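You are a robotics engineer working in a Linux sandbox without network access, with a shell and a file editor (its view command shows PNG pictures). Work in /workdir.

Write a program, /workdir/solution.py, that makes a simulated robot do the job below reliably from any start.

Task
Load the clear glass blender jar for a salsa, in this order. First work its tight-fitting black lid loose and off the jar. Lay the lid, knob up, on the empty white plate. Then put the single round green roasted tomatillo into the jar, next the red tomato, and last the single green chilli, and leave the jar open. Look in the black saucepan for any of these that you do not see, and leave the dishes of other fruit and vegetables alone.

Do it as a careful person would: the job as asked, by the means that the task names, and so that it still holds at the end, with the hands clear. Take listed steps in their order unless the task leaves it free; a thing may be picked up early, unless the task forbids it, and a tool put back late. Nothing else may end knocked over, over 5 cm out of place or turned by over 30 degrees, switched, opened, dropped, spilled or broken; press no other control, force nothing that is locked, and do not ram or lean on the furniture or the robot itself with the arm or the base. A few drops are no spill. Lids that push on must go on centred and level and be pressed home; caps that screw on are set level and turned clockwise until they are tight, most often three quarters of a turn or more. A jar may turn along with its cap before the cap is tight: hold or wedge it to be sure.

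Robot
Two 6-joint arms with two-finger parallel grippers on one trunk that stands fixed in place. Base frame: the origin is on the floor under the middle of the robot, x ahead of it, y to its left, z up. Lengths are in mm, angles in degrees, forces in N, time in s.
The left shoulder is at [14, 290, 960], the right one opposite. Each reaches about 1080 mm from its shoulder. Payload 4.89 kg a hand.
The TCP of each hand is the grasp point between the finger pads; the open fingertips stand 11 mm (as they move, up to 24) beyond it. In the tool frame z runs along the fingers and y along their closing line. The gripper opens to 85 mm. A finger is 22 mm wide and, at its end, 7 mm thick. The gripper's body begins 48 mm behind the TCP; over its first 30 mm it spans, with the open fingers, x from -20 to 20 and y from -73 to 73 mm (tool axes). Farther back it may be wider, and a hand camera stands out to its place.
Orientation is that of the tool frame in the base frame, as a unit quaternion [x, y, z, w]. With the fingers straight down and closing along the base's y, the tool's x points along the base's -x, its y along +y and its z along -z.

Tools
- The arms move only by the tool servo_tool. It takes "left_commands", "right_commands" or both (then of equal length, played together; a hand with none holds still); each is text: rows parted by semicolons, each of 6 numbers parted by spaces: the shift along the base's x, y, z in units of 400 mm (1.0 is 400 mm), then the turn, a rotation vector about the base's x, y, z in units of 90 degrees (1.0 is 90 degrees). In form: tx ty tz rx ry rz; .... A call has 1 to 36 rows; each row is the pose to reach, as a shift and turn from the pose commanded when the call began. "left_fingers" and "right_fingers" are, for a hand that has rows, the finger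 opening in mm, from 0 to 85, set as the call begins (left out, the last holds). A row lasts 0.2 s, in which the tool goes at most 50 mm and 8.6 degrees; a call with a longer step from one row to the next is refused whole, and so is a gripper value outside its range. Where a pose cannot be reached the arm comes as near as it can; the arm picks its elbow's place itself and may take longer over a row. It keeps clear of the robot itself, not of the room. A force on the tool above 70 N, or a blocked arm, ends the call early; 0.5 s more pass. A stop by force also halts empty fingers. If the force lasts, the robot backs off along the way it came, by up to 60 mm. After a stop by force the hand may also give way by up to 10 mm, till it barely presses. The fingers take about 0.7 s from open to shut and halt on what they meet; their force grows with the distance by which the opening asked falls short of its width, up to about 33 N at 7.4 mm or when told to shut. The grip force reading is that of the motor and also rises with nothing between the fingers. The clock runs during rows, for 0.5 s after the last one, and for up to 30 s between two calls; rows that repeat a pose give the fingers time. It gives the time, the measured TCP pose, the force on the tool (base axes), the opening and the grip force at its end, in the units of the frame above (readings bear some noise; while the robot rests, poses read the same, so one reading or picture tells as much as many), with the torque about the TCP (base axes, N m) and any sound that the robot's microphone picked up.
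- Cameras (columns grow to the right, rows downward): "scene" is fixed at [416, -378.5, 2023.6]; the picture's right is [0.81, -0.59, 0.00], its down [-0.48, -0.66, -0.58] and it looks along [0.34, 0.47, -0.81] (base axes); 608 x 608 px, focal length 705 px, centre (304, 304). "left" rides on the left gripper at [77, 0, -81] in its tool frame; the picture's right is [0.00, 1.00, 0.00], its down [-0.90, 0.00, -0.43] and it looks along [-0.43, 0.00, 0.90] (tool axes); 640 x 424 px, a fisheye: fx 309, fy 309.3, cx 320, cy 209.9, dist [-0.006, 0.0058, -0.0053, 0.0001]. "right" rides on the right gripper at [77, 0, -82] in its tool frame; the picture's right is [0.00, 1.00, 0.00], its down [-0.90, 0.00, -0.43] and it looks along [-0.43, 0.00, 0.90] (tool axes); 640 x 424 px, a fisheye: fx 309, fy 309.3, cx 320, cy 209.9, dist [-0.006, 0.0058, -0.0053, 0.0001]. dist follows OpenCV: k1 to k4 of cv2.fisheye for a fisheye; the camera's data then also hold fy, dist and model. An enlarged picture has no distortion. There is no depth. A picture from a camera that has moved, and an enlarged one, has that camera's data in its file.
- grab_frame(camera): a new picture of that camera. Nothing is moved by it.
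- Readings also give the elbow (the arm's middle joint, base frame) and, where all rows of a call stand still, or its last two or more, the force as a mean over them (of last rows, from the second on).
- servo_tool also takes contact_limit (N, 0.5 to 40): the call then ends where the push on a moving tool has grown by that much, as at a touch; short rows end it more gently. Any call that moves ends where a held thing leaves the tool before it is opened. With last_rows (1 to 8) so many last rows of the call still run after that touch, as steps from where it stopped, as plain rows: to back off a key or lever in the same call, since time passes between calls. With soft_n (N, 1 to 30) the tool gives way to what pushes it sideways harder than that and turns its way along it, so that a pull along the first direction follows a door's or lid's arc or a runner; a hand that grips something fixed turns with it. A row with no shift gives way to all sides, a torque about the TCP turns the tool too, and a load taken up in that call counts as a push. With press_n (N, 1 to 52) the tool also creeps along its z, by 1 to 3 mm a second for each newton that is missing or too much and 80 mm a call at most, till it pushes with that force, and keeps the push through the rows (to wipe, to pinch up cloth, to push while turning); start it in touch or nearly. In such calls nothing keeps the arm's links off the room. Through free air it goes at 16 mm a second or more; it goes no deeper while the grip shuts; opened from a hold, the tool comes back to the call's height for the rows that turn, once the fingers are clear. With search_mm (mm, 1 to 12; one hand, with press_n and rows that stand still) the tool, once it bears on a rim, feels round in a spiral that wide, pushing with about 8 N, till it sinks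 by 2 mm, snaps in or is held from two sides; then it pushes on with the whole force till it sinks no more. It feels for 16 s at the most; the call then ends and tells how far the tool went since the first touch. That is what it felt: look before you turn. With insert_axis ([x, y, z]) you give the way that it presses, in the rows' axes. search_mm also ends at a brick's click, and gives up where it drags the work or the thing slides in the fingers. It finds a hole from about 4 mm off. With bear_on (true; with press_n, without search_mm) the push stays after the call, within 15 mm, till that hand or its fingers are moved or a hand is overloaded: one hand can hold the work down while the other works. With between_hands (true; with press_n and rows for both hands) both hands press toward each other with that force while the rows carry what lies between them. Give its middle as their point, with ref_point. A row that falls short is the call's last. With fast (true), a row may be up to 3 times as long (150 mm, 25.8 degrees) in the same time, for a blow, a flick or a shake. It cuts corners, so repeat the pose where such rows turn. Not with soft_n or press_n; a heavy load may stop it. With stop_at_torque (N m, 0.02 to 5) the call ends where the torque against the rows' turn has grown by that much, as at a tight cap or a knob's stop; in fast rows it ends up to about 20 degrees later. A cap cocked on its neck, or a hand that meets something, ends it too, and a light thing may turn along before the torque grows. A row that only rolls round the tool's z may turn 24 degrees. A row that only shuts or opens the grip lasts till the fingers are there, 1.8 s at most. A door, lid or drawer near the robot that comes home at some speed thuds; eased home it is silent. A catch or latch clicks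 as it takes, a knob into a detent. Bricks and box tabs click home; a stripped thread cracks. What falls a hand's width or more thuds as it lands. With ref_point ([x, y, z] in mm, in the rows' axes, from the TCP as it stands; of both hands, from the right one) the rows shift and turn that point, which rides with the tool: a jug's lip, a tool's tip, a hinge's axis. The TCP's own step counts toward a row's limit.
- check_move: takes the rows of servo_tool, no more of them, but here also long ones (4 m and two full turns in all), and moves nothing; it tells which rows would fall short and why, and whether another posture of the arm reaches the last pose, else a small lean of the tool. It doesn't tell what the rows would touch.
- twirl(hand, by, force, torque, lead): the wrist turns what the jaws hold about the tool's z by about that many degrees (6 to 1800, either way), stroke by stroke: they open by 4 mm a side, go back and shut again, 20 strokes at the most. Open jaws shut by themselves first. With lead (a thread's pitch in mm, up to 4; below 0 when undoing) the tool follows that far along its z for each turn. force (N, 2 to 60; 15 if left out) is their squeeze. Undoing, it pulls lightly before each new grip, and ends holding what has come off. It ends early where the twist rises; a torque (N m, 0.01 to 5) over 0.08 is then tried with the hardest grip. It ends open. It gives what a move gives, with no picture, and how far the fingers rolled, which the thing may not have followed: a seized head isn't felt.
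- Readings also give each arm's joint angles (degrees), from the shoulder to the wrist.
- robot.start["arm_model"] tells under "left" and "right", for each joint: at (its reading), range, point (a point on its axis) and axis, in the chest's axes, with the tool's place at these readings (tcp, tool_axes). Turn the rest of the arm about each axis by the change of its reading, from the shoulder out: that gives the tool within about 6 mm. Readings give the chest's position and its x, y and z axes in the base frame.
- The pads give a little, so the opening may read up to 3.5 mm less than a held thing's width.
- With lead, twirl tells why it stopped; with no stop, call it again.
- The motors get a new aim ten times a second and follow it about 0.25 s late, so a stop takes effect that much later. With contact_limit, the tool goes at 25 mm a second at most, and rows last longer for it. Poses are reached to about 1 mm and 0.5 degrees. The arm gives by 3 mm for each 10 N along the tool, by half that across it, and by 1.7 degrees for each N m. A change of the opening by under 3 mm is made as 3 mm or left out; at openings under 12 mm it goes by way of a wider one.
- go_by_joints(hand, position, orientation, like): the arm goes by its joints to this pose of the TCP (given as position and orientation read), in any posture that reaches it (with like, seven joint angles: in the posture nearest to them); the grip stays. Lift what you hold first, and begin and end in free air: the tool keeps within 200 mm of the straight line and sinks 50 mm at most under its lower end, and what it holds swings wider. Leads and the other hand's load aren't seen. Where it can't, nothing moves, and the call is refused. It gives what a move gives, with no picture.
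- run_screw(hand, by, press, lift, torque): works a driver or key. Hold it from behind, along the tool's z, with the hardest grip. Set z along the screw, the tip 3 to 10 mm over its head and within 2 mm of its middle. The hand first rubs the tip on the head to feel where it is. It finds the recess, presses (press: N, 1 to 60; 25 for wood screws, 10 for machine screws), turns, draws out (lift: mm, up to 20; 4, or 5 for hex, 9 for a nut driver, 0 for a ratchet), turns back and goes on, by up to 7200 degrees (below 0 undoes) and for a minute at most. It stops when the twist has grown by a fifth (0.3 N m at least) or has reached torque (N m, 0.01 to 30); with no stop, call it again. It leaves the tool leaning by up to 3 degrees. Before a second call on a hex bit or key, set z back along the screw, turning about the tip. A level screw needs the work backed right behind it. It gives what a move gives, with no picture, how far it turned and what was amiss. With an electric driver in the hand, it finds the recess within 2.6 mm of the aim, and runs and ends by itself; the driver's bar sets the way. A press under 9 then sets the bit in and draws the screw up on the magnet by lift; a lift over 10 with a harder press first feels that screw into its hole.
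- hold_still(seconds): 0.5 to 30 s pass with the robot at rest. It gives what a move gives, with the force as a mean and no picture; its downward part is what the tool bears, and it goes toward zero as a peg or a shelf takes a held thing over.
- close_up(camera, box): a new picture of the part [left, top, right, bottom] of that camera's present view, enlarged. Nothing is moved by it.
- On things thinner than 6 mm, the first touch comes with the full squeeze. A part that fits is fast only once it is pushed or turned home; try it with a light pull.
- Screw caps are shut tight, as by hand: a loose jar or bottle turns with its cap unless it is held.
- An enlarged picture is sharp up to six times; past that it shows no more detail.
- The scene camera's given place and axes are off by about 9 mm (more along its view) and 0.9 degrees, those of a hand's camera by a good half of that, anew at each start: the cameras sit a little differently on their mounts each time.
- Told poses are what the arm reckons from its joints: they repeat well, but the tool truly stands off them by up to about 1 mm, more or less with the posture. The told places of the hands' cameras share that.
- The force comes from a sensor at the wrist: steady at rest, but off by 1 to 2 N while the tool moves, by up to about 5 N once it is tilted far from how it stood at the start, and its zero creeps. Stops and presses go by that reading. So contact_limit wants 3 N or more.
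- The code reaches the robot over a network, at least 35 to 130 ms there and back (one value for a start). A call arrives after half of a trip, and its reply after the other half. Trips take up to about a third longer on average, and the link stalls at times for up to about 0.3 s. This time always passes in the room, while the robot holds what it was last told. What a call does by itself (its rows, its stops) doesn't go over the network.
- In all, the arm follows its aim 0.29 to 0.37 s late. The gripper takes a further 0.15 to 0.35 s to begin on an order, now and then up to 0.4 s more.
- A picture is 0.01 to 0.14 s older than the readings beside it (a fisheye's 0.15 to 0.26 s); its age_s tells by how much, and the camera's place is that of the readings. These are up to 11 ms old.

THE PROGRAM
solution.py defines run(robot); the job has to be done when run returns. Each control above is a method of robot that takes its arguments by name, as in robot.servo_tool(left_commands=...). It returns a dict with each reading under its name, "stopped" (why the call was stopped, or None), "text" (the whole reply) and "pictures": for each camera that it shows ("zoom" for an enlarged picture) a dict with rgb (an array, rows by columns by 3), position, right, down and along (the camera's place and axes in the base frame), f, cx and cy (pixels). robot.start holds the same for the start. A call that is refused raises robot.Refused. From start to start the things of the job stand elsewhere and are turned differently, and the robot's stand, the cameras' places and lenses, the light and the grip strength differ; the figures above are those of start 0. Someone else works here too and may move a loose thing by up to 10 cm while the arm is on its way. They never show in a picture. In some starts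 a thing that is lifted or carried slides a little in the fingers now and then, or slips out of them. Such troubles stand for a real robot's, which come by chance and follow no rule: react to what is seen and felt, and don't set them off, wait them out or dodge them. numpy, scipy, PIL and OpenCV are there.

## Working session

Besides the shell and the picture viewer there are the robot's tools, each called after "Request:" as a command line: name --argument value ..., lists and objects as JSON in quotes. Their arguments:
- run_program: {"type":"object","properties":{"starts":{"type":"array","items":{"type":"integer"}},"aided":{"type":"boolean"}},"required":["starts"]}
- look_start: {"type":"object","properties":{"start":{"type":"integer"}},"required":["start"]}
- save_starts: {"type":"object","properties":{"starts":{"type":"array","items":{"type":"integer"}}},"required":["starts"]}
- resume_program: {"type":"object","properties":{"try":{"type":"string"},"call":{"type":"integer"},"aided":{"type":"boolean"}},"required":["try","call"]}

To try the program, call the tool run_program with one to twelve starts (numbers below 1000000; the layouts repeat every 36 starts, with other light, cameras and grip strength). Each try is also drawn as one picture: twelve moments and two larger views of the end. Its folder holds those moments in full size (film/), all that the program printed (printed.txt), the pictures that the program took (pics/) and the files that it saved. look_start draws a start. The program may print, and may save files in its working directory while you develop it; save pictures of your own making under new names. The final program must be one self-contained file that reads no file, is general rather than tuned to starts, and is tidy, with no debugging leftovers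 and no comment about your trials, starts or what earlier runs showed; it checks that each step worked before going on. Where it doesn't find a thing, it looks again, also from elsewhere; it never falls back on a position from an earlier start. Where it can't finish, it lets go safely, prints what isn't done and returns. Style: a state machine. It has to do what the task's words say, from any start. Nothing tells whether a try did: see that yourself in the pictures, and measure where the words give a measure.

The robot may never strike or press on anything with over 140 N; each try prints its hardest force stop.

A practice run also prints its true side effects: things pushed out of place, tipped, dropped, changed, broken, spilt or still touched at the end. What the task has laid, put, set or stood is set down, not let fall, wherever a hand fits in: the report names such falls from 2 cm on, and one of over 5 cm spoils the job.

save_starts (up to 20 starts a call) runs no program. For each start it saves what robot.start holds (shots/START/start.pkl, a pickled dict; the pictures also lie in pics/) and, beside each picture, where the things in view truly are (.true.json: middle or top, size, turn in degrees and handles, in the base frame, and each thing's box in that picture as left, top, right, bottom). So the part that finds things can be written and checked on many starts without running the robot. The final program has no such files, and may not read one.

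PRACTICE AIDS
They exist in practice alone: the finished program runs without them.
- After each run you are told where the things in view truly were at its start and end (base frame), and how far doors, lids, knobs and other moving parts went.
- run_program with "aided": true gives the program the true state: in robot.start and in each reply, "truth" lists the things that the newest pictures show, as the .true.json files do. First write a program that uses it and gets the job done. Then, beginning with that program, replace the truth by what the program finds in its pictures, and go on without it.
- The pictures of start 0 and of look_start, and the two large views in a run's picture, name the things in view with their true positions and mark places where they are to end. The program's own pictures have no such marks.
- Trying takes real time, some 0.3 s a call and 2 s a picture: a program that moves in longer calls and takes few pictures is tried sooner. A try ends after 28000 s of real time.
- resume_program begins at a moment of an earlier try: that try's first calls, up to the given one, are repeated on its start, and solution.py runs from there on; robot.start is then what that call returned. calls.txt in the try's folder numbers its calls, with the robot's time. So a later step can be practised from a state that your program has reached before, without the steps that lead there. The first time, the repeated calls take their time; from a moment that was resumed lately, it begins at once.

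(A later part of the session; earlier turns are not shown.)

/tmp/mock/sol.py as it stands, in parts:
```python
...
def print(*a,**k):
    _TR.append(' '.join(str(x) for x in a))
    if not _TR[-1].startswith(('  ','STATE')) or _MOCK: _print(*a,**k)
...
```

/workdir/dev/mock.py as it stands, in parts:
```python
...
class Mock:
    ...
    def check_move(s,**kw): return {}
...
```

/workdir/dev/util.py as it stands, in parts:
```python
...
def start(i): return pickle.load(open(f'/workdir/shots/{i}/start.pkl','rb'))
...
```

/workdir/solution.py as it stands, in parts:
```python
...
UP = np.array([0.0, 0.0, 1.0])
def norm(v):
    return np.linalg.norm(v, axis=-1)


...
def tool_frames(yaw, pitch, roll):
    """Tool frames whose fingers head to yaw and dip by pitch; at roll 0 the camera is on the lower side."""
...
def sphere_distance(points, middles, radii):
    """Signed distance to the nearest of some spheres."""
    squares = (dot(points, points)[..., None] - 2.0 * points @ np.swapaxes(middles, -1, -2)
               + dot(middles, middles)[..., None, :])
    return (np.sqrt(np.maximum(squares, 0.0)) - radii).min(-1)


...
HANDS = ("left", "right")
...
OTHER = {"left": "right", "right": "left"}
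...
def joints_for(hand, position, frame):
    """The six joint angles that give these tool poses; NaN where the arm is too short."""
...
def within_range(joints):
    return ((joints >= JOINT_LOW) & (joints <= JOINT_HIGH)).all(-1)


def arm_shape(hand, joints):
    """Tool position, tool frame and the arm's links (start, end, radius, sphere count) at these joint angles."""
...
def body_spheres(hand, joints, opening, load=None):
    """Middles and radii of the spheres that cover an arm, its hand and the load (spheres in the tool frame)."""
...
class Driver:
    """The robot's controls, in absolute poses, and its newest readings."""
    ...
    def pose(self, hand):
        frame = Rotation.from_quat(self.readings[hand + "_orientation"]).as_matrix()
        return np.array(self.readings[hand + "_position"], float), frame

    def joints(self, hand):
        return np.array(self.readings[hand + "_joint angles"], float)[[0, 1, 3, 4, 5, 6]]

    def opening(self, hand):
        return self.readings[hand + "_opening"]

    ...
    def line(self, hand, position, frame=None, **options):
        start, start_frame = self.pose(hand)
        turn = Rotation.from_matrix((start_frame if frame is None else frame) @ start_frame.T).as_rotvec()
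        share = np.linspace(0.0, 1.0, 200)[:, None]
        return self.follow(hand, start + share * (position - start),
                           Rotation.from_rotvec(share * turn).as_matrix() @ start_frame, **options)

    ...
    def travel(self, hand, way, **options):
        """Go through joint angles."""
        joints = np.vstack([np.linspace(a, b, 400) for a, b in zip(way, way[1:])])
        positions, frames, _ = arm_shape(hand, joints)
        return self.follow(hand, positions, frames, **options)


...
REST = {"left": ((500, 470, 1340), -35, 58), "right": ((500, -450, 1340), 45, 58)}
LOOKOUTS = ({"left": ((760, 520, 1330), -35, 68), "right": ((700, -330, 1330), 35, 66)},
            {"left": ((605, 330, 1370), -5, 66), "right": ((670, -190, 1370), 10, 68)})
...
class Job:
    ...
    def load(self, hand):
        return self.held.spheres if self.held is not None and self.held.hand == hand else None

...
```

```bash
cd /workdir && cat src/d_plan.py; cat build.sh; cat dev/hook_log.py
```

```text
# ---------------------------------------------------------------- choosing poses and ways

ROUND = np.arange(0.0, 360.0, 5.0)
RELEASE_GAP = 14.0


@dataclass
class Reach:
    """A tool pose, and the way (a shift) from it to the pose from which it is approached."""
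    hand: str
    position: np.ndarray
    frame: np.ndarray
    way_out: np.ndarray
    score: float

    @property
    def before(self):
        return self.position + self.way_out


def score_of(reach):
    return -np.inf if reach is None else reach.score


def reach_ease(joints):
    """Up to 0 for postures that are well within the arm's ranges, lower near their ends."""
    slack = np.minimum(joints - JOINT_LOW, JOINT_HIGH - joints)
    return np.nan_to_num((np.minimum(slack - (10, 10, 14, 10, 12, 10), 0.0) * (1, 1, 0.6, 1, 0.5, 0.4)).sum(-1),
                         nan=-1e3)


def best_reach(space, positions, frames, ways_out, merit, least, plenty, now=None):
    """Of many poses, the one with the best sum of merit, clearance (from least to plenty) and ease, or None."""
    joints = joints_for(space.hand, positions, frames)
    merit = merit + reach_ease(joints) - space.doubt(positions, frames)
    if now is not None:
        merit = merit - 0.025 * np.nan_to_num(np.abs(joints - now)).max(-1)
    order = np.flatnonzero(within_range(joints))
    order = order[np.argsort(-merit[order])]
    ways_out = np.broadcast_to(ways_out, positions.shape)
    best = None
    for first in range(0, len(order), 250):
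        rows = order[first:first + 250]
        if best is not None and merit[rows[0]] + plenty <= best.score:
            break
        room = space.along(positions[rows], frames[rows], [ways_out[rows] * s for s in (0, 0.2, 0.45, 0.7, 1)])
        score = np.where(room >= least, merit[rows] + np.minimum(room, plenty), -np.inf)
        top = np.argmax(score)
        if np.isfinite(score[top]) and (best is None or score[top] > best.score):
            row = rows[top]
            best = Reach(space.hand, positions[row], frames[row], ways_out[row], score[top])
    return best


def frames_toward(hand, point, pitches, rolls, spread=80, step=10):
    """Tool frames that head roughly from the arm toward a point, with their pitch."""
    ahead = bearing(point - arm_base(hand))
    yaw, pitch, roll = grid(ahead + np.arange(-spread, spread + 1, step), pitches, rolls)
    return tool_frames(yaw, pitch, roll), pitch


def pinch_positions(middle, frames, width, floor, gap):
    """TCP positions that put a thing's middle between the pads, raised till the fingertips clear its floor."""
    positions = middle - frames[..., 2] * (fingertip(width) - 14.0)
    lowest = positions[:, 2] + (frames[:, 2, :] @ pad_corners(width).T).min(-1)
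    return positions + np.maximum(floor + gap - lowest, 0.0)[:, None] * UP


def spread_for(kind):
    """The opening with which an ingredient is approached."""
    return max(kind.width + 23.0, 56.0)


def plan_pick(space, item, now=None):
    """The best way to pinch an ingredient across its waist."""
    kind = item.kind
    space = replace(space, opening=spread_for(kind)).allowing(**{kind.name: 6.0})
    frames, pitch = frames_toward(space.hand, item.middle, np.arange(25, 101, 5), np.arange(-180, 180, 5), 90, 7.5)
    closing = frames[..., 1]
    slope = np.degrees(np.arcsin(np.abs(closing[:, 2])))
    askew = np.degrees(np.arcsin(np.abs(unit(closing * (1, 1, 0)) @ heading(item.yaw)))) * kind.is_long
    keep = (slope < 0.55 * kind.height) & (askew < (42.0 if kind is CHILLI else 22.0))
    frames, pitch, slope, askew = frames[keep], pitch[keep], slope[keep], askew[keep]
    positions = pinch_positions(item.middle, frames, kind.width, item.middle[2] - kind.height / 2, 3.0)
    merit = -0.04 * slope ** 2 - 0.015 * askew ** 2 - 0.08 * np.abs(pitch - 85.0)
    options = []
    for way_out, bonus in ((-90.0 * frames[..., 2], 0.0), (75.0 * UP, -3.0)):
        hidden = is_hidden(space.world, positions + way_out + frames @ CAMERA_PLACE, item.middle)
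        options.append(best_reach(space, positions, frames, way_out, merit + bonus - 8.0 * hidden, 3.0, 14.0, now))
    return max(options, key=score_of)


def is_hidden(world, cameras, point):
    """Whether the pan's wall stands between each camera and the point."""
    if world.pan is None:
        return np.zeros(len(cameras), bool)
    sight = point + np.linspace(0.12, 0.8, 18)[:, None, None] * (cameras - point)
    return world.distances(sight)["pan"]().min(0) < 14.0


def plan_drop(space, kind, held, now=None):
    """The best pose, as deep as the hand fits, from which an ingredient (at `held` in the tool frame) is let go."""
    jar = space.world.jar
    frames, _ = frames_toward(space.hand, jar, np.arange(15, 91, 7.5), np.arange(-180, 180, 15), 60, 15)
    frames = frames[np.abs(frames[:, 2, 1]) < 0.3]
    room = RIM_R - JAR_WALL - kind.length / 2 - 8.0
    index, height, short = grid(np.arange(len(frames)), RIM_Z + np.array([-70, -55, -40, -25, -10, 5, 20, 35]),
                                np.array([0.0, 0.5, 1.0]) * min(room, 30.0))
    frames = frames[index.astype(int)]
    toward_arm = unit((arm_base(space.hand) - jar) * (1, 1, 0))
    middles = at_height(jar, 0.0) + height[:, None] * UP + short[:, None] * toward_arm
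    ways_out = np.maximum(RIM_Z + kind.height / 2 + 35.0 - height, 25.0)[:, None] * UP
    merit = -0.09 * (height - RIM_Z) - 0.15 * short
    space = replace(space, opening=kind.width + RELEASE_GAP)
    return best_reach(space, middles - frames @ held, frames, ways_out, merit, 7.0, 14.0, now)


def plan_look(space, aim, cameras, merit, now=None):
    """The best pose that has the hand's camera at one of these places and the aim in the clear part of its picture."""
    frames, _ = frames_toward(space.hand, aim, np.arange(10, 101, 6), [0, 180], 90, 15)
    index, place = (a.astype(int) for a in grid(np.arange(len(frames)), np.arange(len(cameras))))
    frames, cameras = frames[index], cameras[place]
    right, down, along = CAMERA_AXES @ np.einsum("ni,nij->jn", unit(aim - cameras), frames)
    keep = (along > 0.0) & (np.abs(right) < 0.17) & (-0.4 < down) & (down < 0.33)
    positions = cameras - frames @ CAMERA_PLACE
    return best_reach(space, positions[keep], frames[keep], np.zeros(3), merit[place][keep], 16.0, 30.0, now)


def plan_peek(space, now=None):
    """A pose from which the camera looks down through the jar's mouth."""
    jar = space.world.jar
    height, short = grid([110, 140, 170, 200], [0, 20, 40, 60])
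    cameras = (at_height(jar, RIM_Z) + height[:, None] * UP
               + short[:, None] * unit((arm_base(space.hand) - jar) * (1, 1, 0)))
    return plan_look(space, at_height(jar, COLLAR_Z), cameras, -0.15 * short - 0.03 * height, now)


def plan_search(space, aim, now=None):
    """A pose from which the camera looks at a spot on the worktop as steeply as it can, past the jar."""
    height, angle, aside = grid([300, 400], ROUND[::6], [0, 120, 240, 360])
    cameras = aim + height[:, None] * UP + aside[:, None] * heading(angle)
    sight = aim + np.linspace(0.1, 0.9, 12)[:, None, None] * (cameras - aim)
    clear = post_distance(sight, space.world.jar, RIM_R, KNOB_Z).min(0) > 0.0
    return plan_look(space, aim, cameras[clear], -0.05 * aside[clear], now)


def plan_put(space, spots, merit, held, frame, now=None):
    """The best pose that brings the point `held` of the tool to one of the spots, tilted as in the given frame."""
    spot, turn = grid(np.arange(len(spots)), ROUND[::2])
    spot, frames = spot.astype(int), yawed(turn) @ frame
    return best_reach(space, spots[spot] - frames @ held, frames, 60.0 * UP, merit[spot], 2.0, 14.0, now)


@dataclass
class Grips:
    """A few ways to grip something that stands round an upright axis, each at all the bearings in ROUND."""
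    positions: np.ndarray
    frames: np.ndarray
    ways_out: np.ndarray
    merit: np.ndarray

    @classmethod
    def about(cls, axis, positions, frames, ways_out, merit):
        turns = yawed(ROUND)
        return cls(axis + np.einsum("aij,kj->kai", turns, positions - axis), turns @ frames[:, None],
                   np.einsum("aij,kj->kai", turns, ways_out), merit[:, None] + 0.0 * ROUND)

    def rate(self, space, shifts=(0.0,)):
        """Clearance and ease of each grip and of its way in, the least over the given shifts."""
        positions, frames, ways = (a.reshape(-1, *a.shape[2:]) for a in (self.positions, self.frames, self.ways_out))
        room = np.min([space.along(positions + shift, frames, [ways * s for s in (0, 0.3, 0.65, 1)])
                       for shift in shifts], 0)
        ease = np.min([reach_ease(joints_for(space.hand, positions + shift + ways * s, frames))
                       for shift in shifts for s in (0, 1)], 0) - space.doubt(positions, frames)
        return room.reshape(self.merit.shape), ease.reshape(self.merit.shape)

    def scores(self, room, ease):
        return np.where(room >= 5.0, self.merit + np.minimum(room, 14.0) + ease, -np.inf)

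    def best(self, hand, scores, now=None):
        if now is not None:
            scores = scores - 0.025 * np.nan_to_num(np.abs(joints_for(hand, self.positions, self.frames) - now)).max(-1)
        top = np.unravel_index(np.argmax(scores), scores.shape)
        if not np.isfinite(scores[top]):
            return None
        return Reach(hand, self.positions[top], self.frames[top], self.ways_out[top], scores[top])


def knob_grips(knob):
    """Flat grips with the camera below begin farther off and higher, so that the lid is not seen edge on."""
    pitch, roll = grid([30, 40, 50, 60, 70, 80, 90], [0, 180])
    frames = tool_frames(0.0, pitch, roll)
    positions = pinch_positions(knob, frames, 2 * KNOB_R, knob[2] - KNOB_Z + LID_Z, 5.0)
    flat = (np.maximum(50.0 - pitch, 0.0) * (roll == 0))[:, None]
    ways_out = 2.8 * flat * UP - (85.0 + 2.0 * flat) * frames[..., 2]
    return Grips.about(knob, positions, frames, ways_out, -0.2 * (90.0 - pitch))


def handle_grips(jar):
    """Grips on the handle's upright bar; the second index is the handle's bearing."""
    askew, pitch, roll = grid([-12, 0, 12], [8, 18, 30, 42], [0, 180])
    frames = tool_frames(180.0 + askew, pitch, roll)
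    bar = at_height(jar + HANDLE_R * heading(0.0), HANDLE_Z)
    merit = -0.3 * np.abs(askew) - 0.1 * np.abs(pitch - 18.0)
    return Grips.about(jar, bar - 6.0 * frames[..., 2], frames, -90.0 * frames[..., 2], merit)


def rim_grips(jar):
    """Grips with one finger inside the jar's wall and one outside it, as deep as the fingers' links allow."""
    yaw, pitch, roll = grid([-90, 90], [35, 43, 52, 62, 75, 90], [0, 180])
    frames = Rotation.from_euler("y", WALL_LEAN, degrees=True).as_matrix() @ tool_frames(yaw, pitch, roll)
    sin, cos = np.sin(np.radians(pitch))[:, None], np.cos(np.radians(pitch))[:, None]
    wall = at_height(jar + (RIM_R - 3.0) * heading(0.0), RIM_Z)
    positions = (wall + np.maximum(10.0 + 12.0 * cos - 23.0 * sin, -2.0) * UP
                 - np.maximum(24.0 * cos - 11.0 * sin - 3.0, 0.0) * heading(yaw))
    return Grips.about(jar, positions, frames, 24.0 * sin * UP - 32.0 * frames[..., 2], -0.3 * (90.0 - pitch))


def plan_stroke(space, grips, wanted, now=None):
    """A grip from which the jar can be turned as far as may be toward the wanted angle, and how far that is."""
    sense, step = int(np.sign(wanted)), ROUND[1]
    at_start = grips.scores(*grips.rate(space))
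    on_the_way = grips.scores(*grips.rate(space.allowing(handle=TOUCH)))
    joints = joints_for(space.hand, grips.positions, grips.frames)
    on_the_way[~(np.abs(joints - np.roll(joints, sense, 1)).max(-1) < 25.0)] = -np.inf
    best, worst = (None, 0.0), at_start
    for count in range(1, int(np.ceil(abs(wanted) / step)) + 1):
        worst = np.minimum(worst, np.roll(on_the_way, -sense * count, 1))
        angle = min(count * step, abs(wanted))
        reach = grips.best(space.hand, worst + 0.35 * angle + 6.0 * (angle == abs(wanted)), now)
        if score_of(reach) > score_of(best[0]):
            best = reach, sense * angle
    return best


def find_way(start, goal, rules, least_x=None):
    """Joint angles to pass from start to goal, or None.

    Each rule is (space, margin, slope): the way keeps the margin clear in that space, except near an end that has
    less, from where the clearance must grow by the slope.
    """
    hand, ends = rules[0][0].hand, np.array([start, goal])
    end_places = arm_shape(hand, ends)[0]
    ends = np.clip(ends, JOINT_LOW, JOINT_HIGH)
    end_rooms = [space.clearance(ends) for space, _, _ in rules]

    def is_free(joints):
        positions = arm_shape(hand, joints)[0]
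        free = np.ones(len(joints), bool) if least_x is None else positions[:, 0] >= least_x
        for (space, margin, slope), room in zip(rules, end_rooms):
            eased = room - 1.5 + slope * norm(positions[free, None] - end_places)
            free[free] = space.clearance(joints[free]) >= np.minimum(margin, eased.min(-1))
        return free

    def edge_is_free(a, b):
        count = int(np.abs(b - a) @ (1, 1, 0.7, 0.4, 0.35, 0.15) / 1.3) + 3
        joints = a + np.linspace(0, 1, count)[:, None] * (b - a)
        return is_free(joints[2::5]).all() and is_free(joints).all()

    if edge_is_free(*ends):
        return [start, goal]
    rise, back, aside = grid([0, 60, 130, 220, 320], [0, 80, 180, 300], [-100, 0, 100])
    nodes = []
    for share in (0.0, 0.5, 1.0):
        place, frame, _ = arm_shape(hand, ends[0] + share * (ends[1] - ends[0]))
        ahead = bearing(place - arm_base(hand))
        shifts = rise[:, None] * UP - back[:, None] * heading(ahead) + aside[:, None] * heading(ahead + 90.0)
        nodes.append(joints_for(hand, place + shifts, frame))
    nodes = np.vstack(nodes)
    nodes = nodes[within_range(nodes)]
    nodes = np.vstack([ends, nodes[is_free(nodes)]])
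    positions = arm_shape(hand, nodes)[0]
    cost = norm(positions[:, None] - positions) + 1.5 * np.abs(nodes[:, None] - nodes).max(-1) + 40.0
    queue, came_from, tested = [(cost[0, 1], 0.0, 0, 0)], {}, 0
    while queue and tested < 1500:
        _, so_far, node, parent = heapq.heappop(queue)
        if node in came_from:
            continue
        tested += 1
        if node != parent and not edge_is_free(nodes[parent], nodes[node]):
            continue
        came_from[node] = parent
        if node == 1:
            way = [1]
            while way[-1] != 0:
                way.append(came_from[way[-1]])
            return [start] + [nodes[i] for i in way[-2:0:-1]] + [goal]
        for other in range(len(nodes)):
            if other not in came_from:
                length = so_far + cost[node, other]
                heapq.heappush(queue, (length + 1.4 * cost[other, 1] * (other != 1), length, other, node))
    return None


#!/bin/bash
# build.sh [hooks...] : solution.py = src + dev hooks
cd /workdir; cat src/[a-g]_*.py > solution.py
for h in "$@"; do cat dev/hook_$h.py >> solution.py; done
python -c "import ast;ast.parse(open('solution.py').read())" && wc -l solution.py


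# ======================= DEV: logging =======================
import pickle as _pk, time as _tm, traceback as _tb
_N={TOMATILLO:'roasted tomatillo',TOMATO:'plum tomato',CHILLI:'jalapeno chilli'}
_print=print; _TR=[]
def print(*a,**k):
    _TR.append(' '.join(str(x) for x in a))
    if not _TR[-1].startswith(('  ','STATE')) or _MOCK: _print(*a,**k)
_MOCK=False
class _Rob:
    def __init__(s,r):
        s.r=r; s.start=r.start; s.Refused=r.Refused; s.n=0; s.truth={}; s.log=[]; s.clock=0; s.job=None; s.note(r.start,'start',{})
    def note(s,r,name,kw):
        s.clock=r.get('clock',s.clock); ch=[]
        for t in r.get('truth') or []:
            o=s.truth.get(t['name'])
            if o and 'yaw' in t and 'tilt' in t and t['name']!='lid' and 'centre' in t:
                d=np.linalg.norm(np.subtract(o['centre'],t['centre']))
                if d>2.5 or abs(wrap(o['yaw']-t['yaw']))>3 or abs(o['tilt']-t['tilt'])>1.5: ch.append('%s %s y%d t%d'%(t['name'].split()[-1],[int(v) for v in t['centre']],t['yaw'],t['tilt']))
            s.truth[t['name']]=t
        e={'n':s.n,'name':name,'kw':{k:v for k,v in kw.items() if 'commands' not in k},'truth':dict(s.truth),'r':{k:v for k,v in r.items() if k not in('pictures','text','truth')}}
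        s.log.append(e)
        if name=='servo_tool':
            h='left' if 'left_commands' in kw else 'right'
            print('  #%d %.1f %s rows%d'%(s.n,s.clock,h[0],kw[h+'_commands'].count(';')+1),e['kw'] or '',r[h+'_position'],'F',r[h+'_wrist_force'],'op',r[h+'_opening'],r[h+'_grip_force'],(r['stopped'] or '')[8:75],r.get('heard') or '',*(['|']+ch if ch else []))
        elif name=='check_move':
            if 'short' in r.get('text',''): print('SHORT #%d'%s.n,r['text'][:200])
            if ch: print('  #%d |'%s.n,*ch)
        else: print('  #%d %s'%(s.n,name),*kw.values(),*(['|']+ch if ch else []))
    def __getattr__(s,name):
        f=getattr(s.r,name)
        def g(**kw):
            s.n+=1; r=f(**kw); s.note(r,name,kw); return r
        return g
_R=None
def _wrapstate(name):
    f=getattr(Job,name)
    def g(self,*a,**k):
        print('STATE',name,'t=%.0f'%_R.clock); _R.state=name; return f(self,*a,**k)
    setattr(Job,name,g)
for _n in ('calibrate','peek','survey','slide_jar','turn_jar','pull_lid','take_lid','lay_lid','pick','deliver','set_down','turn_back','check','recover','give_up'): _wrapstate(_n)
_look0=Job.look
def _look(self,*cams):
    import copy,sys
    out=[]
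    for c in cams:
        out+=_look0(self,c)
        _R.log[-1].update(why=sys._getframe(1).f_code.co_name,state=_R.state,errors={h:c.mount_error for h,c in self.cameras.items()},casts={h:c.cast for h,c in self.cameras.items()},aims={h:c.aim_error for h,c in self.cameras.items()},readings={k:v for k,v in self.driver.readings.items() if k not in('pictures','text','truth','arm_model')},
            load={h:self.load(h) for h in HANDS},held=None if self.held is None else (self.held.hand,self.held.kind and self.held.kind.name,self.held.middle),loaded=[k.name for k in self.loaded],
            world={k:copy.deepcopy(getattr(self.world,k)) for k in ('jar','handle','knob','plate','pan','corner','clutter')},items={k.name:(i.middle,i.yaw) for k,i in self.world.items.items()})
    return out
Job.look=_look
_good=good; _SC=[]
def good(found,least):
    _SC.append(found[1]); return _good(found,least)
def _truth_of(name,a):
    T=_R.truth
    try:
        if name=='find_knob': return np.array(T['blender lid']['handles'][0])
        if name=='find_plate': return np.array(T['enamel plate']['centre'])
        if name=='find_jar': return np.array(T['blender jar']['handles'][0])-106.7*heading(T['blender jar']['yaw'])
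        if name=='find_pan': return np.array(T['saucepan']['centre'])-85.2*heading(T['saucepan']['yaw'])
        if name=='find_handle': return T['blender jar']['yaw']
        if name=='find_item': return np.array(T[_N[a[0]]]['centre'])
    except KeyError: pass
def _wrapfind(name):
    f=globals()[name]
    def g(*a):
        _SC.clear(); r=f(*a); t=_truth_of(name,a); x=r.middle if isinstance(r,Item) else r; e=''
        if x is not None and t is not None:
            e=wrap(x-t) if name=='find_handle' else norm((x-t)[:2]); e='err %.0f%s'%(e,' BIG' if abs(e)>13 else '')
        print('  SEE',name,a[0].name if isinstance(a[0],Kind) else '',x if x is None or name=='is_in_jar' else np.round(x,1),'yaw %.0f'%r.yaw if isinstance(r,Item) else '',*np.round(_SC,2),e); return r
    globals()[name]=g
for _n in ('find_mount_error','find_aim_error','find_corner','find_pan','find_plate','find_jar','find_knob','find_handle','find_item','is_in_jar'): _wrapfind(_n)
def run(robot):
    global _R
    _R=_Rob(robot); t=_tm.process_time()
    try:
        _R.job=Job(_R); _R.job.run()
    except Exception: _TR.append(_tb.format_exc()); _print(_tb.format_exc().splitlines()[-1][:150])
    finally:
        _pk.dump(_R.log,open('log.pkl','wb'))
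        print('END clock %.0f calls %d cpu %.0f troubles %d'%(_R.clock,_R.n,_tm.process_time()-t,sum(_R.job.troubles.values())))
        open('trace.txt','w').write('\n'.join(_TR)+'\n')
```

```bash
cd /workdir && sed -n 100,135p runs/073_start413/calls.txt && cat src/[a-g]_*.py > solution.py && cat >> solution.py <<'EOF'


def run(robot):
    d = Driver(robot)
    np.set_printoptions(suppress=True, precision=1, linewidth=160)
    for h in HANDS:
        print(h, d.pose(h)[0], d.joints(h), d.opening(h), robot.start[h + "_joint angles"])
        print('  ik', joints_for(h, *d.pose(h)))
    print(robot.start.get('text'))
    hand = 'left'
    class Stop(Exception): pass
    def servo(hand, rows, fingers=None, **o):
        commands = {hand + "_commands": ";".join(" ".join(f"{v:.5f}" for v in row) for row in rows)}
        r = robot.check_move(**commands)
        print(len(rows), r['text'])
        raise Stop
    d.servo = servo
    for name, (p, y, pi) in (('look', LOOKOUTS[0]['left']), ('rest', REST['left'])):
        goal = joints_for(hand, np.array(p, float), tool_frames(y, pi, 0.0))
        print(name, goal)
        try:
            d.travel(hand, [d.joints(hand), goal])
        except Stop:
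            pass
    p, f = d.pose(hand)
    for s in (60 * UP, 60 * UP - 50 * f[:, 2]):
        print('line', s, joints_for(hand, p + s, f))
        try:
            d.line(hand, p + s, step=30.0)
        except Stop:
            pass
EOF
```

```text
100 141.2 s check_move
101 147.0 s servo_tool
102 148.6 s servo_tool
103 148.7 s check_move
104 150.5 s servo_tool
105 150.7 s grab_frame
106 151.0 s check_move
107 155.4 s servo_tool
108 155.6 s check_move
109 161.6 s servo_tool
110 161.7 s grab_frame
111 161.9 s grab_frame
112 162.3 s check_move
113 164.1 s servo_tool
114 164.2 s grab_frame
115 164.4 s grab_frame
116 164.7 s check_move
117 169.3 s servo_tool
118 171.1 s servo_tool
119 171.8 s check_move
120 174.8 s servo_tool
121 174.9 s grab_frame
122 175.2 s check_move
123 179.6 s servo_tool
124 180.7 s hold_still
125 183.0 s servo_tool
126 183.1 s check_move
127 185.5 s servo_tool
128 186.7 s hold_still
129 188.3 s servo_tool
130 188.4 s check_move
131 189.8 s servo_tool
132 189.9 s check_move
133 191.7 s servo_tool
134 192.0 s check_move
135 192.1 s check_move
```

Request:
resume_program --try "073_start413" --call 133

```text
start 413: the program ran to its end; ended at 192 s after 4 calls; force stops 0; side effects: blender jar was pushed out of place; blender jar/cap is still touched; picture: runs/074_start413/film.png
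truly, at the start (base frame, mm): blender jar middle [771.0, 191.0, 1017.0], turned 50.0 degrees; blender lid middle [755.0, 173.0, 1150.0], turned 50.0 degrees; enamel plate middle [764.0, 623.0, 911.0], turned -152.0 degrees; roasted tomatillo middle [889.0, -285.0, 964.0], turned -93.0 degrees; plum tomato middle [851.0, -205.0, 972.0], turned -95.0 degrees; jalapeno chilli middle [1061.0, 190.0, 911.0], turned 3.0 degrees
truly, at the end (base frame, mm): blender jar middle [729.0, 179.0, 1017.0], turned 162.0 degrees; blender lid middle [752.0, 172.0, 1205.0], turned 162.0 degrees; enamel plate middle [764.0, 623.0, 911.0], turned -152.0 degrees; roasted tomatillo middle [889.0, -285.0, 964.0], turned -93.0 degrees; plum tomato middle [851.0, -205.0, 972.0], turned -95.0 degrees; jalapeno chilli middle [834.0, 401.0, 911.0], turned 49.0 degrees; blender rotor middle [752.0, 171.0, 928.0], turned to -0.0 degrees (shut 0.0, open 360.0); lid middle [1110.0, 369.0, 1168.0], turned 180.0 degrees; lid middle [1165.0, 224.0, 1089.0], turned -70.0 degrees
truly, parts that move: blender rotor turns from 0 (shut) to 360 (open) degrees: -0 at the start, -0 to -0 on the way, -0 at the end; pot drawer slides from 0 (shut) to 350 (open) mm: 0 at the start, 0 to 0 on the way, 0 at the end; pan drawer slides from 0 (shut) to 350 (open) mm: 0 at the start, 0 to 0 on the way, 0 at the end; oven knob turns from 0 (shut) to 240 (open) degrees: 0 at the start, 0 to 0 on the way, 0 at the end
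left [ 750.7  175.1 1234.1] [  3.1  26.   49.   84.9  72.4 -60.2] 39.6 [3.1, 26.0, 0.0, 49.0, 84.9, 72.4, -60.2]
  ik [  3.1  26.   49.   84.9  72.5 -60.2]
right [ 584.3  228.2 1115.1] [  53.6   43.6   49.6  111.5  135.2 -115. ] 55.1 [53.6, 43.6, 0.0, 49.6, 111.5, 135.2, -115.0]
  ik [  53.6   43.6   49.6  111.4  135.2 -115. ]
clock: 191.7
left_position: [750.7, 175.1, 1234.1]
left_orientation: [0.528, 0.831, -0.092, 0.148]
left_wrist_force: [0.6, 0.0, -0.5]
left_wrist_torque: [0.03, 0.09, -0.03]
left_opening: 39.6
left_grip_force: 23.6
left_joint angles: [3.1, 26.0, 0.0, 49.0, 84.9, 72.4, -60.2]
left_elbow: [245.0, 403.1, 1342.0]
right_position: [584.3, 228.2, 1115.1]
right_orientation: [0.901, -0.151, 0.401, 0.068]
right_wrist_force: [1.6, -2.0, -0.5]
right_wrist_torque: [0.33, 0.1, 0.14]
right_opening: 55.1
right_grip_force: 0.2
right_joint angles: [53.6, 43.6, 0.0, 49.6, 111.5, 135.2, -115.0]
right_elbow: [227.8, -180.0, 1268.0]
right joints allow a turn about the tool's z of: [290.0, -60.0]
chest position: [-0.0, 0.0, 960.0]
chest axes: [[1.0, 0.0, 0.0], [0.0, 1.0, 0.0], [0.0, 0.0, 1.0]]
look [-25.7  26.9  33.1  71.2  70.9 -58.8]
11 left hand would fall short: row 7, 8, 9, 10, 11 (row 7: the arm would meet the other arm; short by 26.0 mm and 2.0 degrees; no clear posture reaches the last pose from here; it does with the tool turned by [11.0, -8.0, 6.0] degrees about the base axes)
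rest [-42.3 -16.9  82.   72.9  58.9 -75.1]
12 every row is in reach
line [ 0.  0. 60.] [  3.1  30.4  32.7  73.1  72.5 -60.2]
4 every row is in reach
line [ -7.4  15.5 107. ] [  1.8  35.9  15.   60.5  72.3 -61.5]
6 left hand would fall short: row 3, 4, 5, 6 (row 3: the arm would meet the other arm; short by 6.0 mm and 0.0 degrees; no clear posture reaches the last pose from here; it does with the tool turned by [-5.0, -14.0, 4.0] degrees about the base axes)
```

```bash
cd /workdir && ./build.sh && md5sum solution.py final_073.py && cat > /tmp/g.py <<'EOF'
import sys; sys.path.insert(0,'/workdir')
from solution import *
np.set_printoptions(suppress=True, precision=1, linewidth=160)
L=np.array([3.1,26.,49.,84.9,72.4,-60.2]); R=np.array([53.6,43.6,49.6,111.5,135.2,-115.])
names=['upper']*5+['fore']*9+['w1']*5+['w2']*4+['w3']*5+['hand']*200
mr,rr=body_spheres('right',R,55.)
def gap(j):
    m,r=body_spheres('left',j,39.6)
    d=norm(m[:,None]-mr)-r[:,None]-rr
    i,k=np.unravel_index(d.argmin(),d.shape)
    return round(d.min(),1),names[i],m[i],names[k],mr[k]
G=np.array([-25.7,26.9,33.1,71.2,70.9,-58.8])
for s in np.linspace(0,1,11): print('look',s,gap(L+s*(G-L)))
G=np.array([-42.3,-16.9,82.,72.9,58.9,-75.1])
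for s in np.linspace(0,1,11): print('rest',s,gap(L+s*(G-L)))
print(gap(np.array([3.1,30.4,32.7,73.1,72.5,-60.2])))
print(gap(np.array([1.8,35.9,15.,60.5,72.3,-61.5])))
print(arm_shape('right',R)[2]); print(arm_shape('left',L)[2])
EOF
python /tmp/g.py; ls dev; grep -n "other arm" -r runs/*/trace.txt 2>/dev/null | head -20
```

```text
1991 solution.py
a20c8fc4330713c2c7f32e78da768868  solution.py
a20c8fc4330713c2c7f32e78da768868  final_073.py
look 0.0 (np.float64(55.4), 'fore', array([ 387.8,  402.2, 1380. ]), 'w3', array([ 399.2,  292.2, 1292. ]))
look 0.1 (np.float64(56.8), 'upper', array([ 246.4,  285.3, 1341.7]), 'w3', array([ 399.2,  292.2, 1292. ]))
look 0.2 (np.float64(49.9), 'upper', array([ 253.5,  294.8, 1341.4]), 'w3', array([ 399.2,  292.2, 1292. ]))
look 0.30000000000000004 (np.float64(44.0), 'upper', array([ 260.2,  304.8, 1341.1]), 'w3', array([ 399.2,  292.2, 1292. ]))
look 0.4 (np.float64(39.4), 'upper', array([ 266.3,  315.1, 1340.8]), 'w3', array([ 399.2,  292.2, 1292. ]))
look 0.5 (np.float64(36.3), 'upper', array([ 271.9,  325.7, 1340.5]), 'w3', array([ 399.2,  292.2, 1292. ]))
look 0.6000000000000001 (np.float64(34.7), 'upper', array([ 276.9,  336.6, 1340.2]), 'w3', array([ 399.2,  292.2, 1292. ]))
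look 0.7000000000000001 (np.float64(34.8), 'upper', array([ 281.4,  347.8, 1339.9]), 'w3', array([ 399.2,  292.2, 1292. ]))
look 0.8 (np.float64(36.4), 'upper', array([ 285.3,  359.2, 1339.6]), 'w3', array([ 399.2,  292.2, 1292. ]))
look 0.9 (np.float64(39.7), 'upper', array([ 288.7,  370.8, 1339.3]), 'w3', array([ 399.2,  292.2, 1292. ]))
look 1.0 (np.float64(44.4), 'upper', array([ 291.4,  382.6, 1339. ]), 'w3', array([ 399.2,  292.2, 1292. ]))
rest 0.0 (np.float64(55.4), 'fore', array([ 387.8,  402.2, 1380. ]), 'w3', array([ 399.2,  292.2, 1292. ]))
rest 0.1 (np.float64(85.4), 'upper', array([ 220.5,  290. , 1354.9]), 'w3', array([ 399.2,  292.2, 1292. ]))
rest 0.2 (np.float64(91.2), 'hand', array([ 672.5,  261.7, 1296.8]), 'hand', array([ 574.3,  239.1, 1248.5]))
rest 0.30000000000000004 (np.float64(96.8), 'hand', array([ 650.3,  301. , 1313. ]), 'hand', array([ 574.3,  239.1, 1248.5]))
rest 0.4 (np.float64(109.6), 'hand', array([ 659.8,  321.4, 1289. ]), 'hand', array([ 574.3,  239.1, 1248.5]))
rest 0.5 (np.float64(122.9), 'hand', array([ 634. ,  352.6, 1301.2]), 'hand', array([ 574.3,  239.1, 1248.5]))
rest 0.6000000000000001 (np.float64(136.9), 'hand', array([ 554.4,  393.3, 1372.4]), 'w2', array([ 421.4,  296. , 1281.1]))
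rest 0.7000000000000001 (np.float64(130.2), 'hand', array([ 541.4,  411.2, 1354.4]), 'w2', array([ 421.4,  296. , 1281.1]))
rest 0.8 (np.float64(126.2), 'hand', array([ 512.9,  427.1, 1358.9]), 'w2', array([ 421.4,  296. , 1281.1]))
rest 0.9 (np.float64(124.1), 'hand', array([ 485.2,  438.8, 1361. ]), 'w2', array([ 421.4,  296. , 1281.1]))
rest 1.0 (np.float64(123.0), 'hand', array([ 459. ,  446.6, 1360.8]), 'w2', array([ 421.4,  296. , 1281.1]))
(np.float64(30.5), 'upper', array([ 267.5,  274.6, 1326.6]), 'w2', array([ 374.9,  232.9, 1255.1]))
(np.float64(-8.2), 'upper', array([ 304.9,  278.2, 1304.3]), 'w2', array([ 374.9,  232.9, 1255.1]))
((array([ -47.9, -340.5,  960. ]), array([ 126.1, -104.6, 1267.8]), 62.0, 5), (array([ 233.9, -184.1, 1267.8]), array([ 466.2,  130.9, 1245.9]), 44.0, 9), (array([ 478.3,  122. , 1245.9]), array([ 358.3,  210.4, 1245.9]), 43.0, 5), (array([ 351.6,  201.3, 1242.1]), array([ 421.4,  296. , 1281.1]), 43.0, 4), (array([ 399.2,  292.2, 1292. ]), array([ 493.3,  259.7, 1202.4]), 42.0, 5))
((array([ 52.8, 286.2, 960. ]), array([ 238.8,  276.1, 1342. ]), 62.0, 5), (array([ 246. ,  409.9, 1342. ]), array([ 624.1,  389.4, 1443.4]), 44.0, 9), (array([ 624.9,  404.4, 1443.4]), array([ 616.9,  255.6, 1443.4]), 43.0, 5), (array([ 605.1,  256.3, 1441.4]), array([ 727. ,  249.7, 1462.7]), 43.0, 4), (array([ 712. ,  257.2, 1481.3]), array([ 731.7,  215.5, 1355.5]), 42.0, 5))
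audit.py
bott.pkl
bott.py
cl.py
col1.py
col2.py
col3.py
col4.py
col5.py
col6.py
data.py
dbg.py
dist.py
e1.py
e10.py
e2.py
e3.py
e4.py
e5.py
e6.py
e7.py
e8.py
e9.py
ed.py
ends.py
feas.py
feas2.py
feas3.py
feas4.py
geo.py
grips.py
hard.sh
hook_cal.py
hook_collect.py
hook_far.py
hook_fault.py
hook_log.py
hook_truth.py
k1.py
k2.py
k3.py
lay.py
lib0.py
maps.pkl
mc.sh
mklog.py
mock.py
mockall.sh
mont.py
picmock.py
reachmap.py
replay.py
replay.sh
replayed
see.py
sq.py
t1.py
t2.py
t3.py
t4.py
tab.py
tile.py
util.py
v1.py
v10.py
v11.py
v12.py
v13.py
v14.py
v15.py
v16.py
v17.py
v18.py
v2.py
v3.py
v4.py
v5.py
v6.py
v7.py
v8.py
v9.py
vis.py
w1.py
w10.py
w2.py
w3.py
w4.py
w5.py
w6.py
w7.py
w8.py
w9.py
x_A.py
x_B.py
x_head.py
x_series.py
y1.py
```

```bash
cd /workdir && cat src/[a-g]_*.py > solution.py && cat >> solution.py <<'EOF'


def run(robot):
    import pickle, re
    d = Driver(robot)
    rng = np.random.default_rng(1)
    out = []
    now = {h: d.joints(h) for h in HANDS}
    body = {h: body_spheres(h, now[h], d.opening(h)) for h in HANDS}
    for hand in HANDS:
        n = 0
        while n < 130:
            goal = now[hand] + rng.normal(size=6) * (18, 15, 22, 25, 25, 25)
            js = np.linspace(now[hand], goal, 36)
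            if not within_range(js).all():
                continue
            m, r = body_spheres(hand, js, d.opening(hand))
            gap = (sphere_distance(m, *body[OTHER[hand]]) - r).min(-1)
            if gap.min() > 25 or gap[12] < 25:
                continue
            n += 1
            p, f, _ = arm_shape(hand, js)
            p0, f0 = p[0], f[0]
            rows = np.c_[(p - p0) / 400.0, Rotation.from_matrix(f @ f0.T).as_rotvec(degrees=True) / 90.0]
            try:
                t = robot.check_move(**{hand + "_commands": ";".join(" ".join(f"{v:.5f}" for v in row) for row in rows)})['text']
            except robot.Refused as e:
                t = 'REFUSED ' + str(e)
            out.append((hand, js, t))
    pickle.dump((now, {h: d.opening(h) for h in HANDS}, out), open('probe.pkl', 'wb'))
EOF
```

```text
(no output)
```

Request:
resume_program --try "073_start413" --call 133

```text
start 413: the program ran to its end; ended at 224 s after 260 calls; force stops 0; side effects: blender jar was pushed out of place; blender jar/cap is still touched; picture: runs/075_start413/film.png
truly, at the start (base frame, mm): blender jar middle [771.0, 191.0, 1017.0], turned 50.0 degrees; blender lid middle [755.0, 173.0, 1150.0], turned 50.0 degrees; enamel plate middle [764.0, 623.0, 911.0], turned -152.0 degrees; roasted tomatillo middle [889.0, -285.0, 964.0], turned -93.0 degrees; plum tomato middle [851.0, -205.0, 972.0], turned -95.0 degrees; jalapeno chilli middle [1061.0, 190.0, 911.0], turned 3.0 degrees
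truly, at the end (base frame, mm): blender jar middle [729.0, 179.0, 1017.0], turned 162.0 degrees; blender lid middle [752.0, 172.0, 1205.0], turned 162.0 degrees; enamel plate middle [764.0, 623.0, 911.0], turned -152.0 degrees; roasted tomatillo middle [889.0, -285.0, 964.0], turned -93.0 degrees; plum tomato middle [851.0, -205.0, 972.0], turned -95.0 degrees; jalapeno chilli middle [834.0, 401.0, 911.0], turned 49.0 degrees; blender rotor middle [752.0, 171.0, 928.0], turned to -0.0 degrees (shut 0.0, open 360.0); lid middle [1110.0, 369.0, 1168.0], turned 180.0 degrees; lid middle [1165.0, 224.0, 1089.0], turned -70.0 degrees
truly, parts that move: blender rotor turns from 0 (shut) to 360 (open) degrees: -0 at the start, -0 to -0 on the way, -0 at the end
```

```bash
cd /workdir && ./build.sh && cat > dev/selfgap.py <<'EOF'
import sys,pickle,re,collections; sys.path.insert(0,'/workdir')
from solution import *
np.set_printoptions(suppress=True, precision=0, linewidth=160)
names=['up0','up1','up2','up3','up4']+['fore%d'%i for i in range(9)]+['w1']*5+['w2']*4+['w3']*5+['hand']*200
res=collections.defaultdict(list); other=collections.Counter()
for f in sys.argv[1:]:
    now,op,out=pickle.load(open(f,'rb'))
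    for hand,js,t in out:
        mo,ro=body_spheres(OTHER[hand],now[OTHER[hand]],op[OTHER[hand]])
        m=re.search(r'\(row (\d+): ([^;]*);',t)
        if not m or 'other arm' not in m.group(2): other[m.group(2) if m else t[:60]]+=1; continue
        k=int(m.group(1))-1
        ms,r=body_spheres(hand,js[k-1:k+1],op[hand])
        d=norm(ms[:,:,None]-mo)-r[:,None]-ro
        i,j=np.unravel_index(d[1].argmin(),d[1].shape)
        pair=(names[i],names[j]) if hand=='left' else (names[j],names[i])
        res[pair].append(d.min((1,2)).mean())
print(other)
for p,v in sorted(res.items()): print(p,len(v),np.sort(v)[[0,len(v)//2,-1]])
EOF
python dev/selfgap.py runs/075_start413/probe.pkl
```

```text
1991 solution.py
Counter({'every row is in reach': 82, "the arm would meet the robot's body": 19})
('fore2', 'w3') 5 [ 4.  8. 20.]
('fore3', 'w2') 6 [ 2.  6. 19.]
('fore3', 'w3') 10 [-1.  3. 22.]
('fore4', 'w2') 1 [4. 4. 4.]
('fore4', 'w3') 2 [2. 3. 3.]
('fore6', 'hand') 1 [2. 2. 2.]
('fore6', 'w2') 1 [3. 3. 3.]
('hand', 'fore7') 1 [25. 25. 25.]
('hand', 'hand') 8 [-30.  -8.   3.]
('hand', 'w1') 11 [-2.  8. 17.]
('hand', 'w3') 1 [5. 5. 5.]
('up0', 'w2') 1 [16. 16. 16.]
('up1', 'w1') 2 [-4.  6.  6.]
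('up1', 'w2') 4 [-4.  5. 19.]
('up2', 'w2') 2 [-16.  -6.  -6.]
('up3', 'w2') 6 [18. 25. 27.]
('up3', 'w3') 2 [-4. 20. 20.]
('up4', 'w1') 6 [18. 26. 31.]
('up4', 'w2') 17 [21. 28. 38.]
('up4', 'w3') 50 [15. 23. 32.]
('w1', 'hand') 2 [-11.  -1.  -1.]
('w2', 'hand') 18 [-11.  11.  18.]
('w3', 'hand') 2 [-26. -23. -23.]
```

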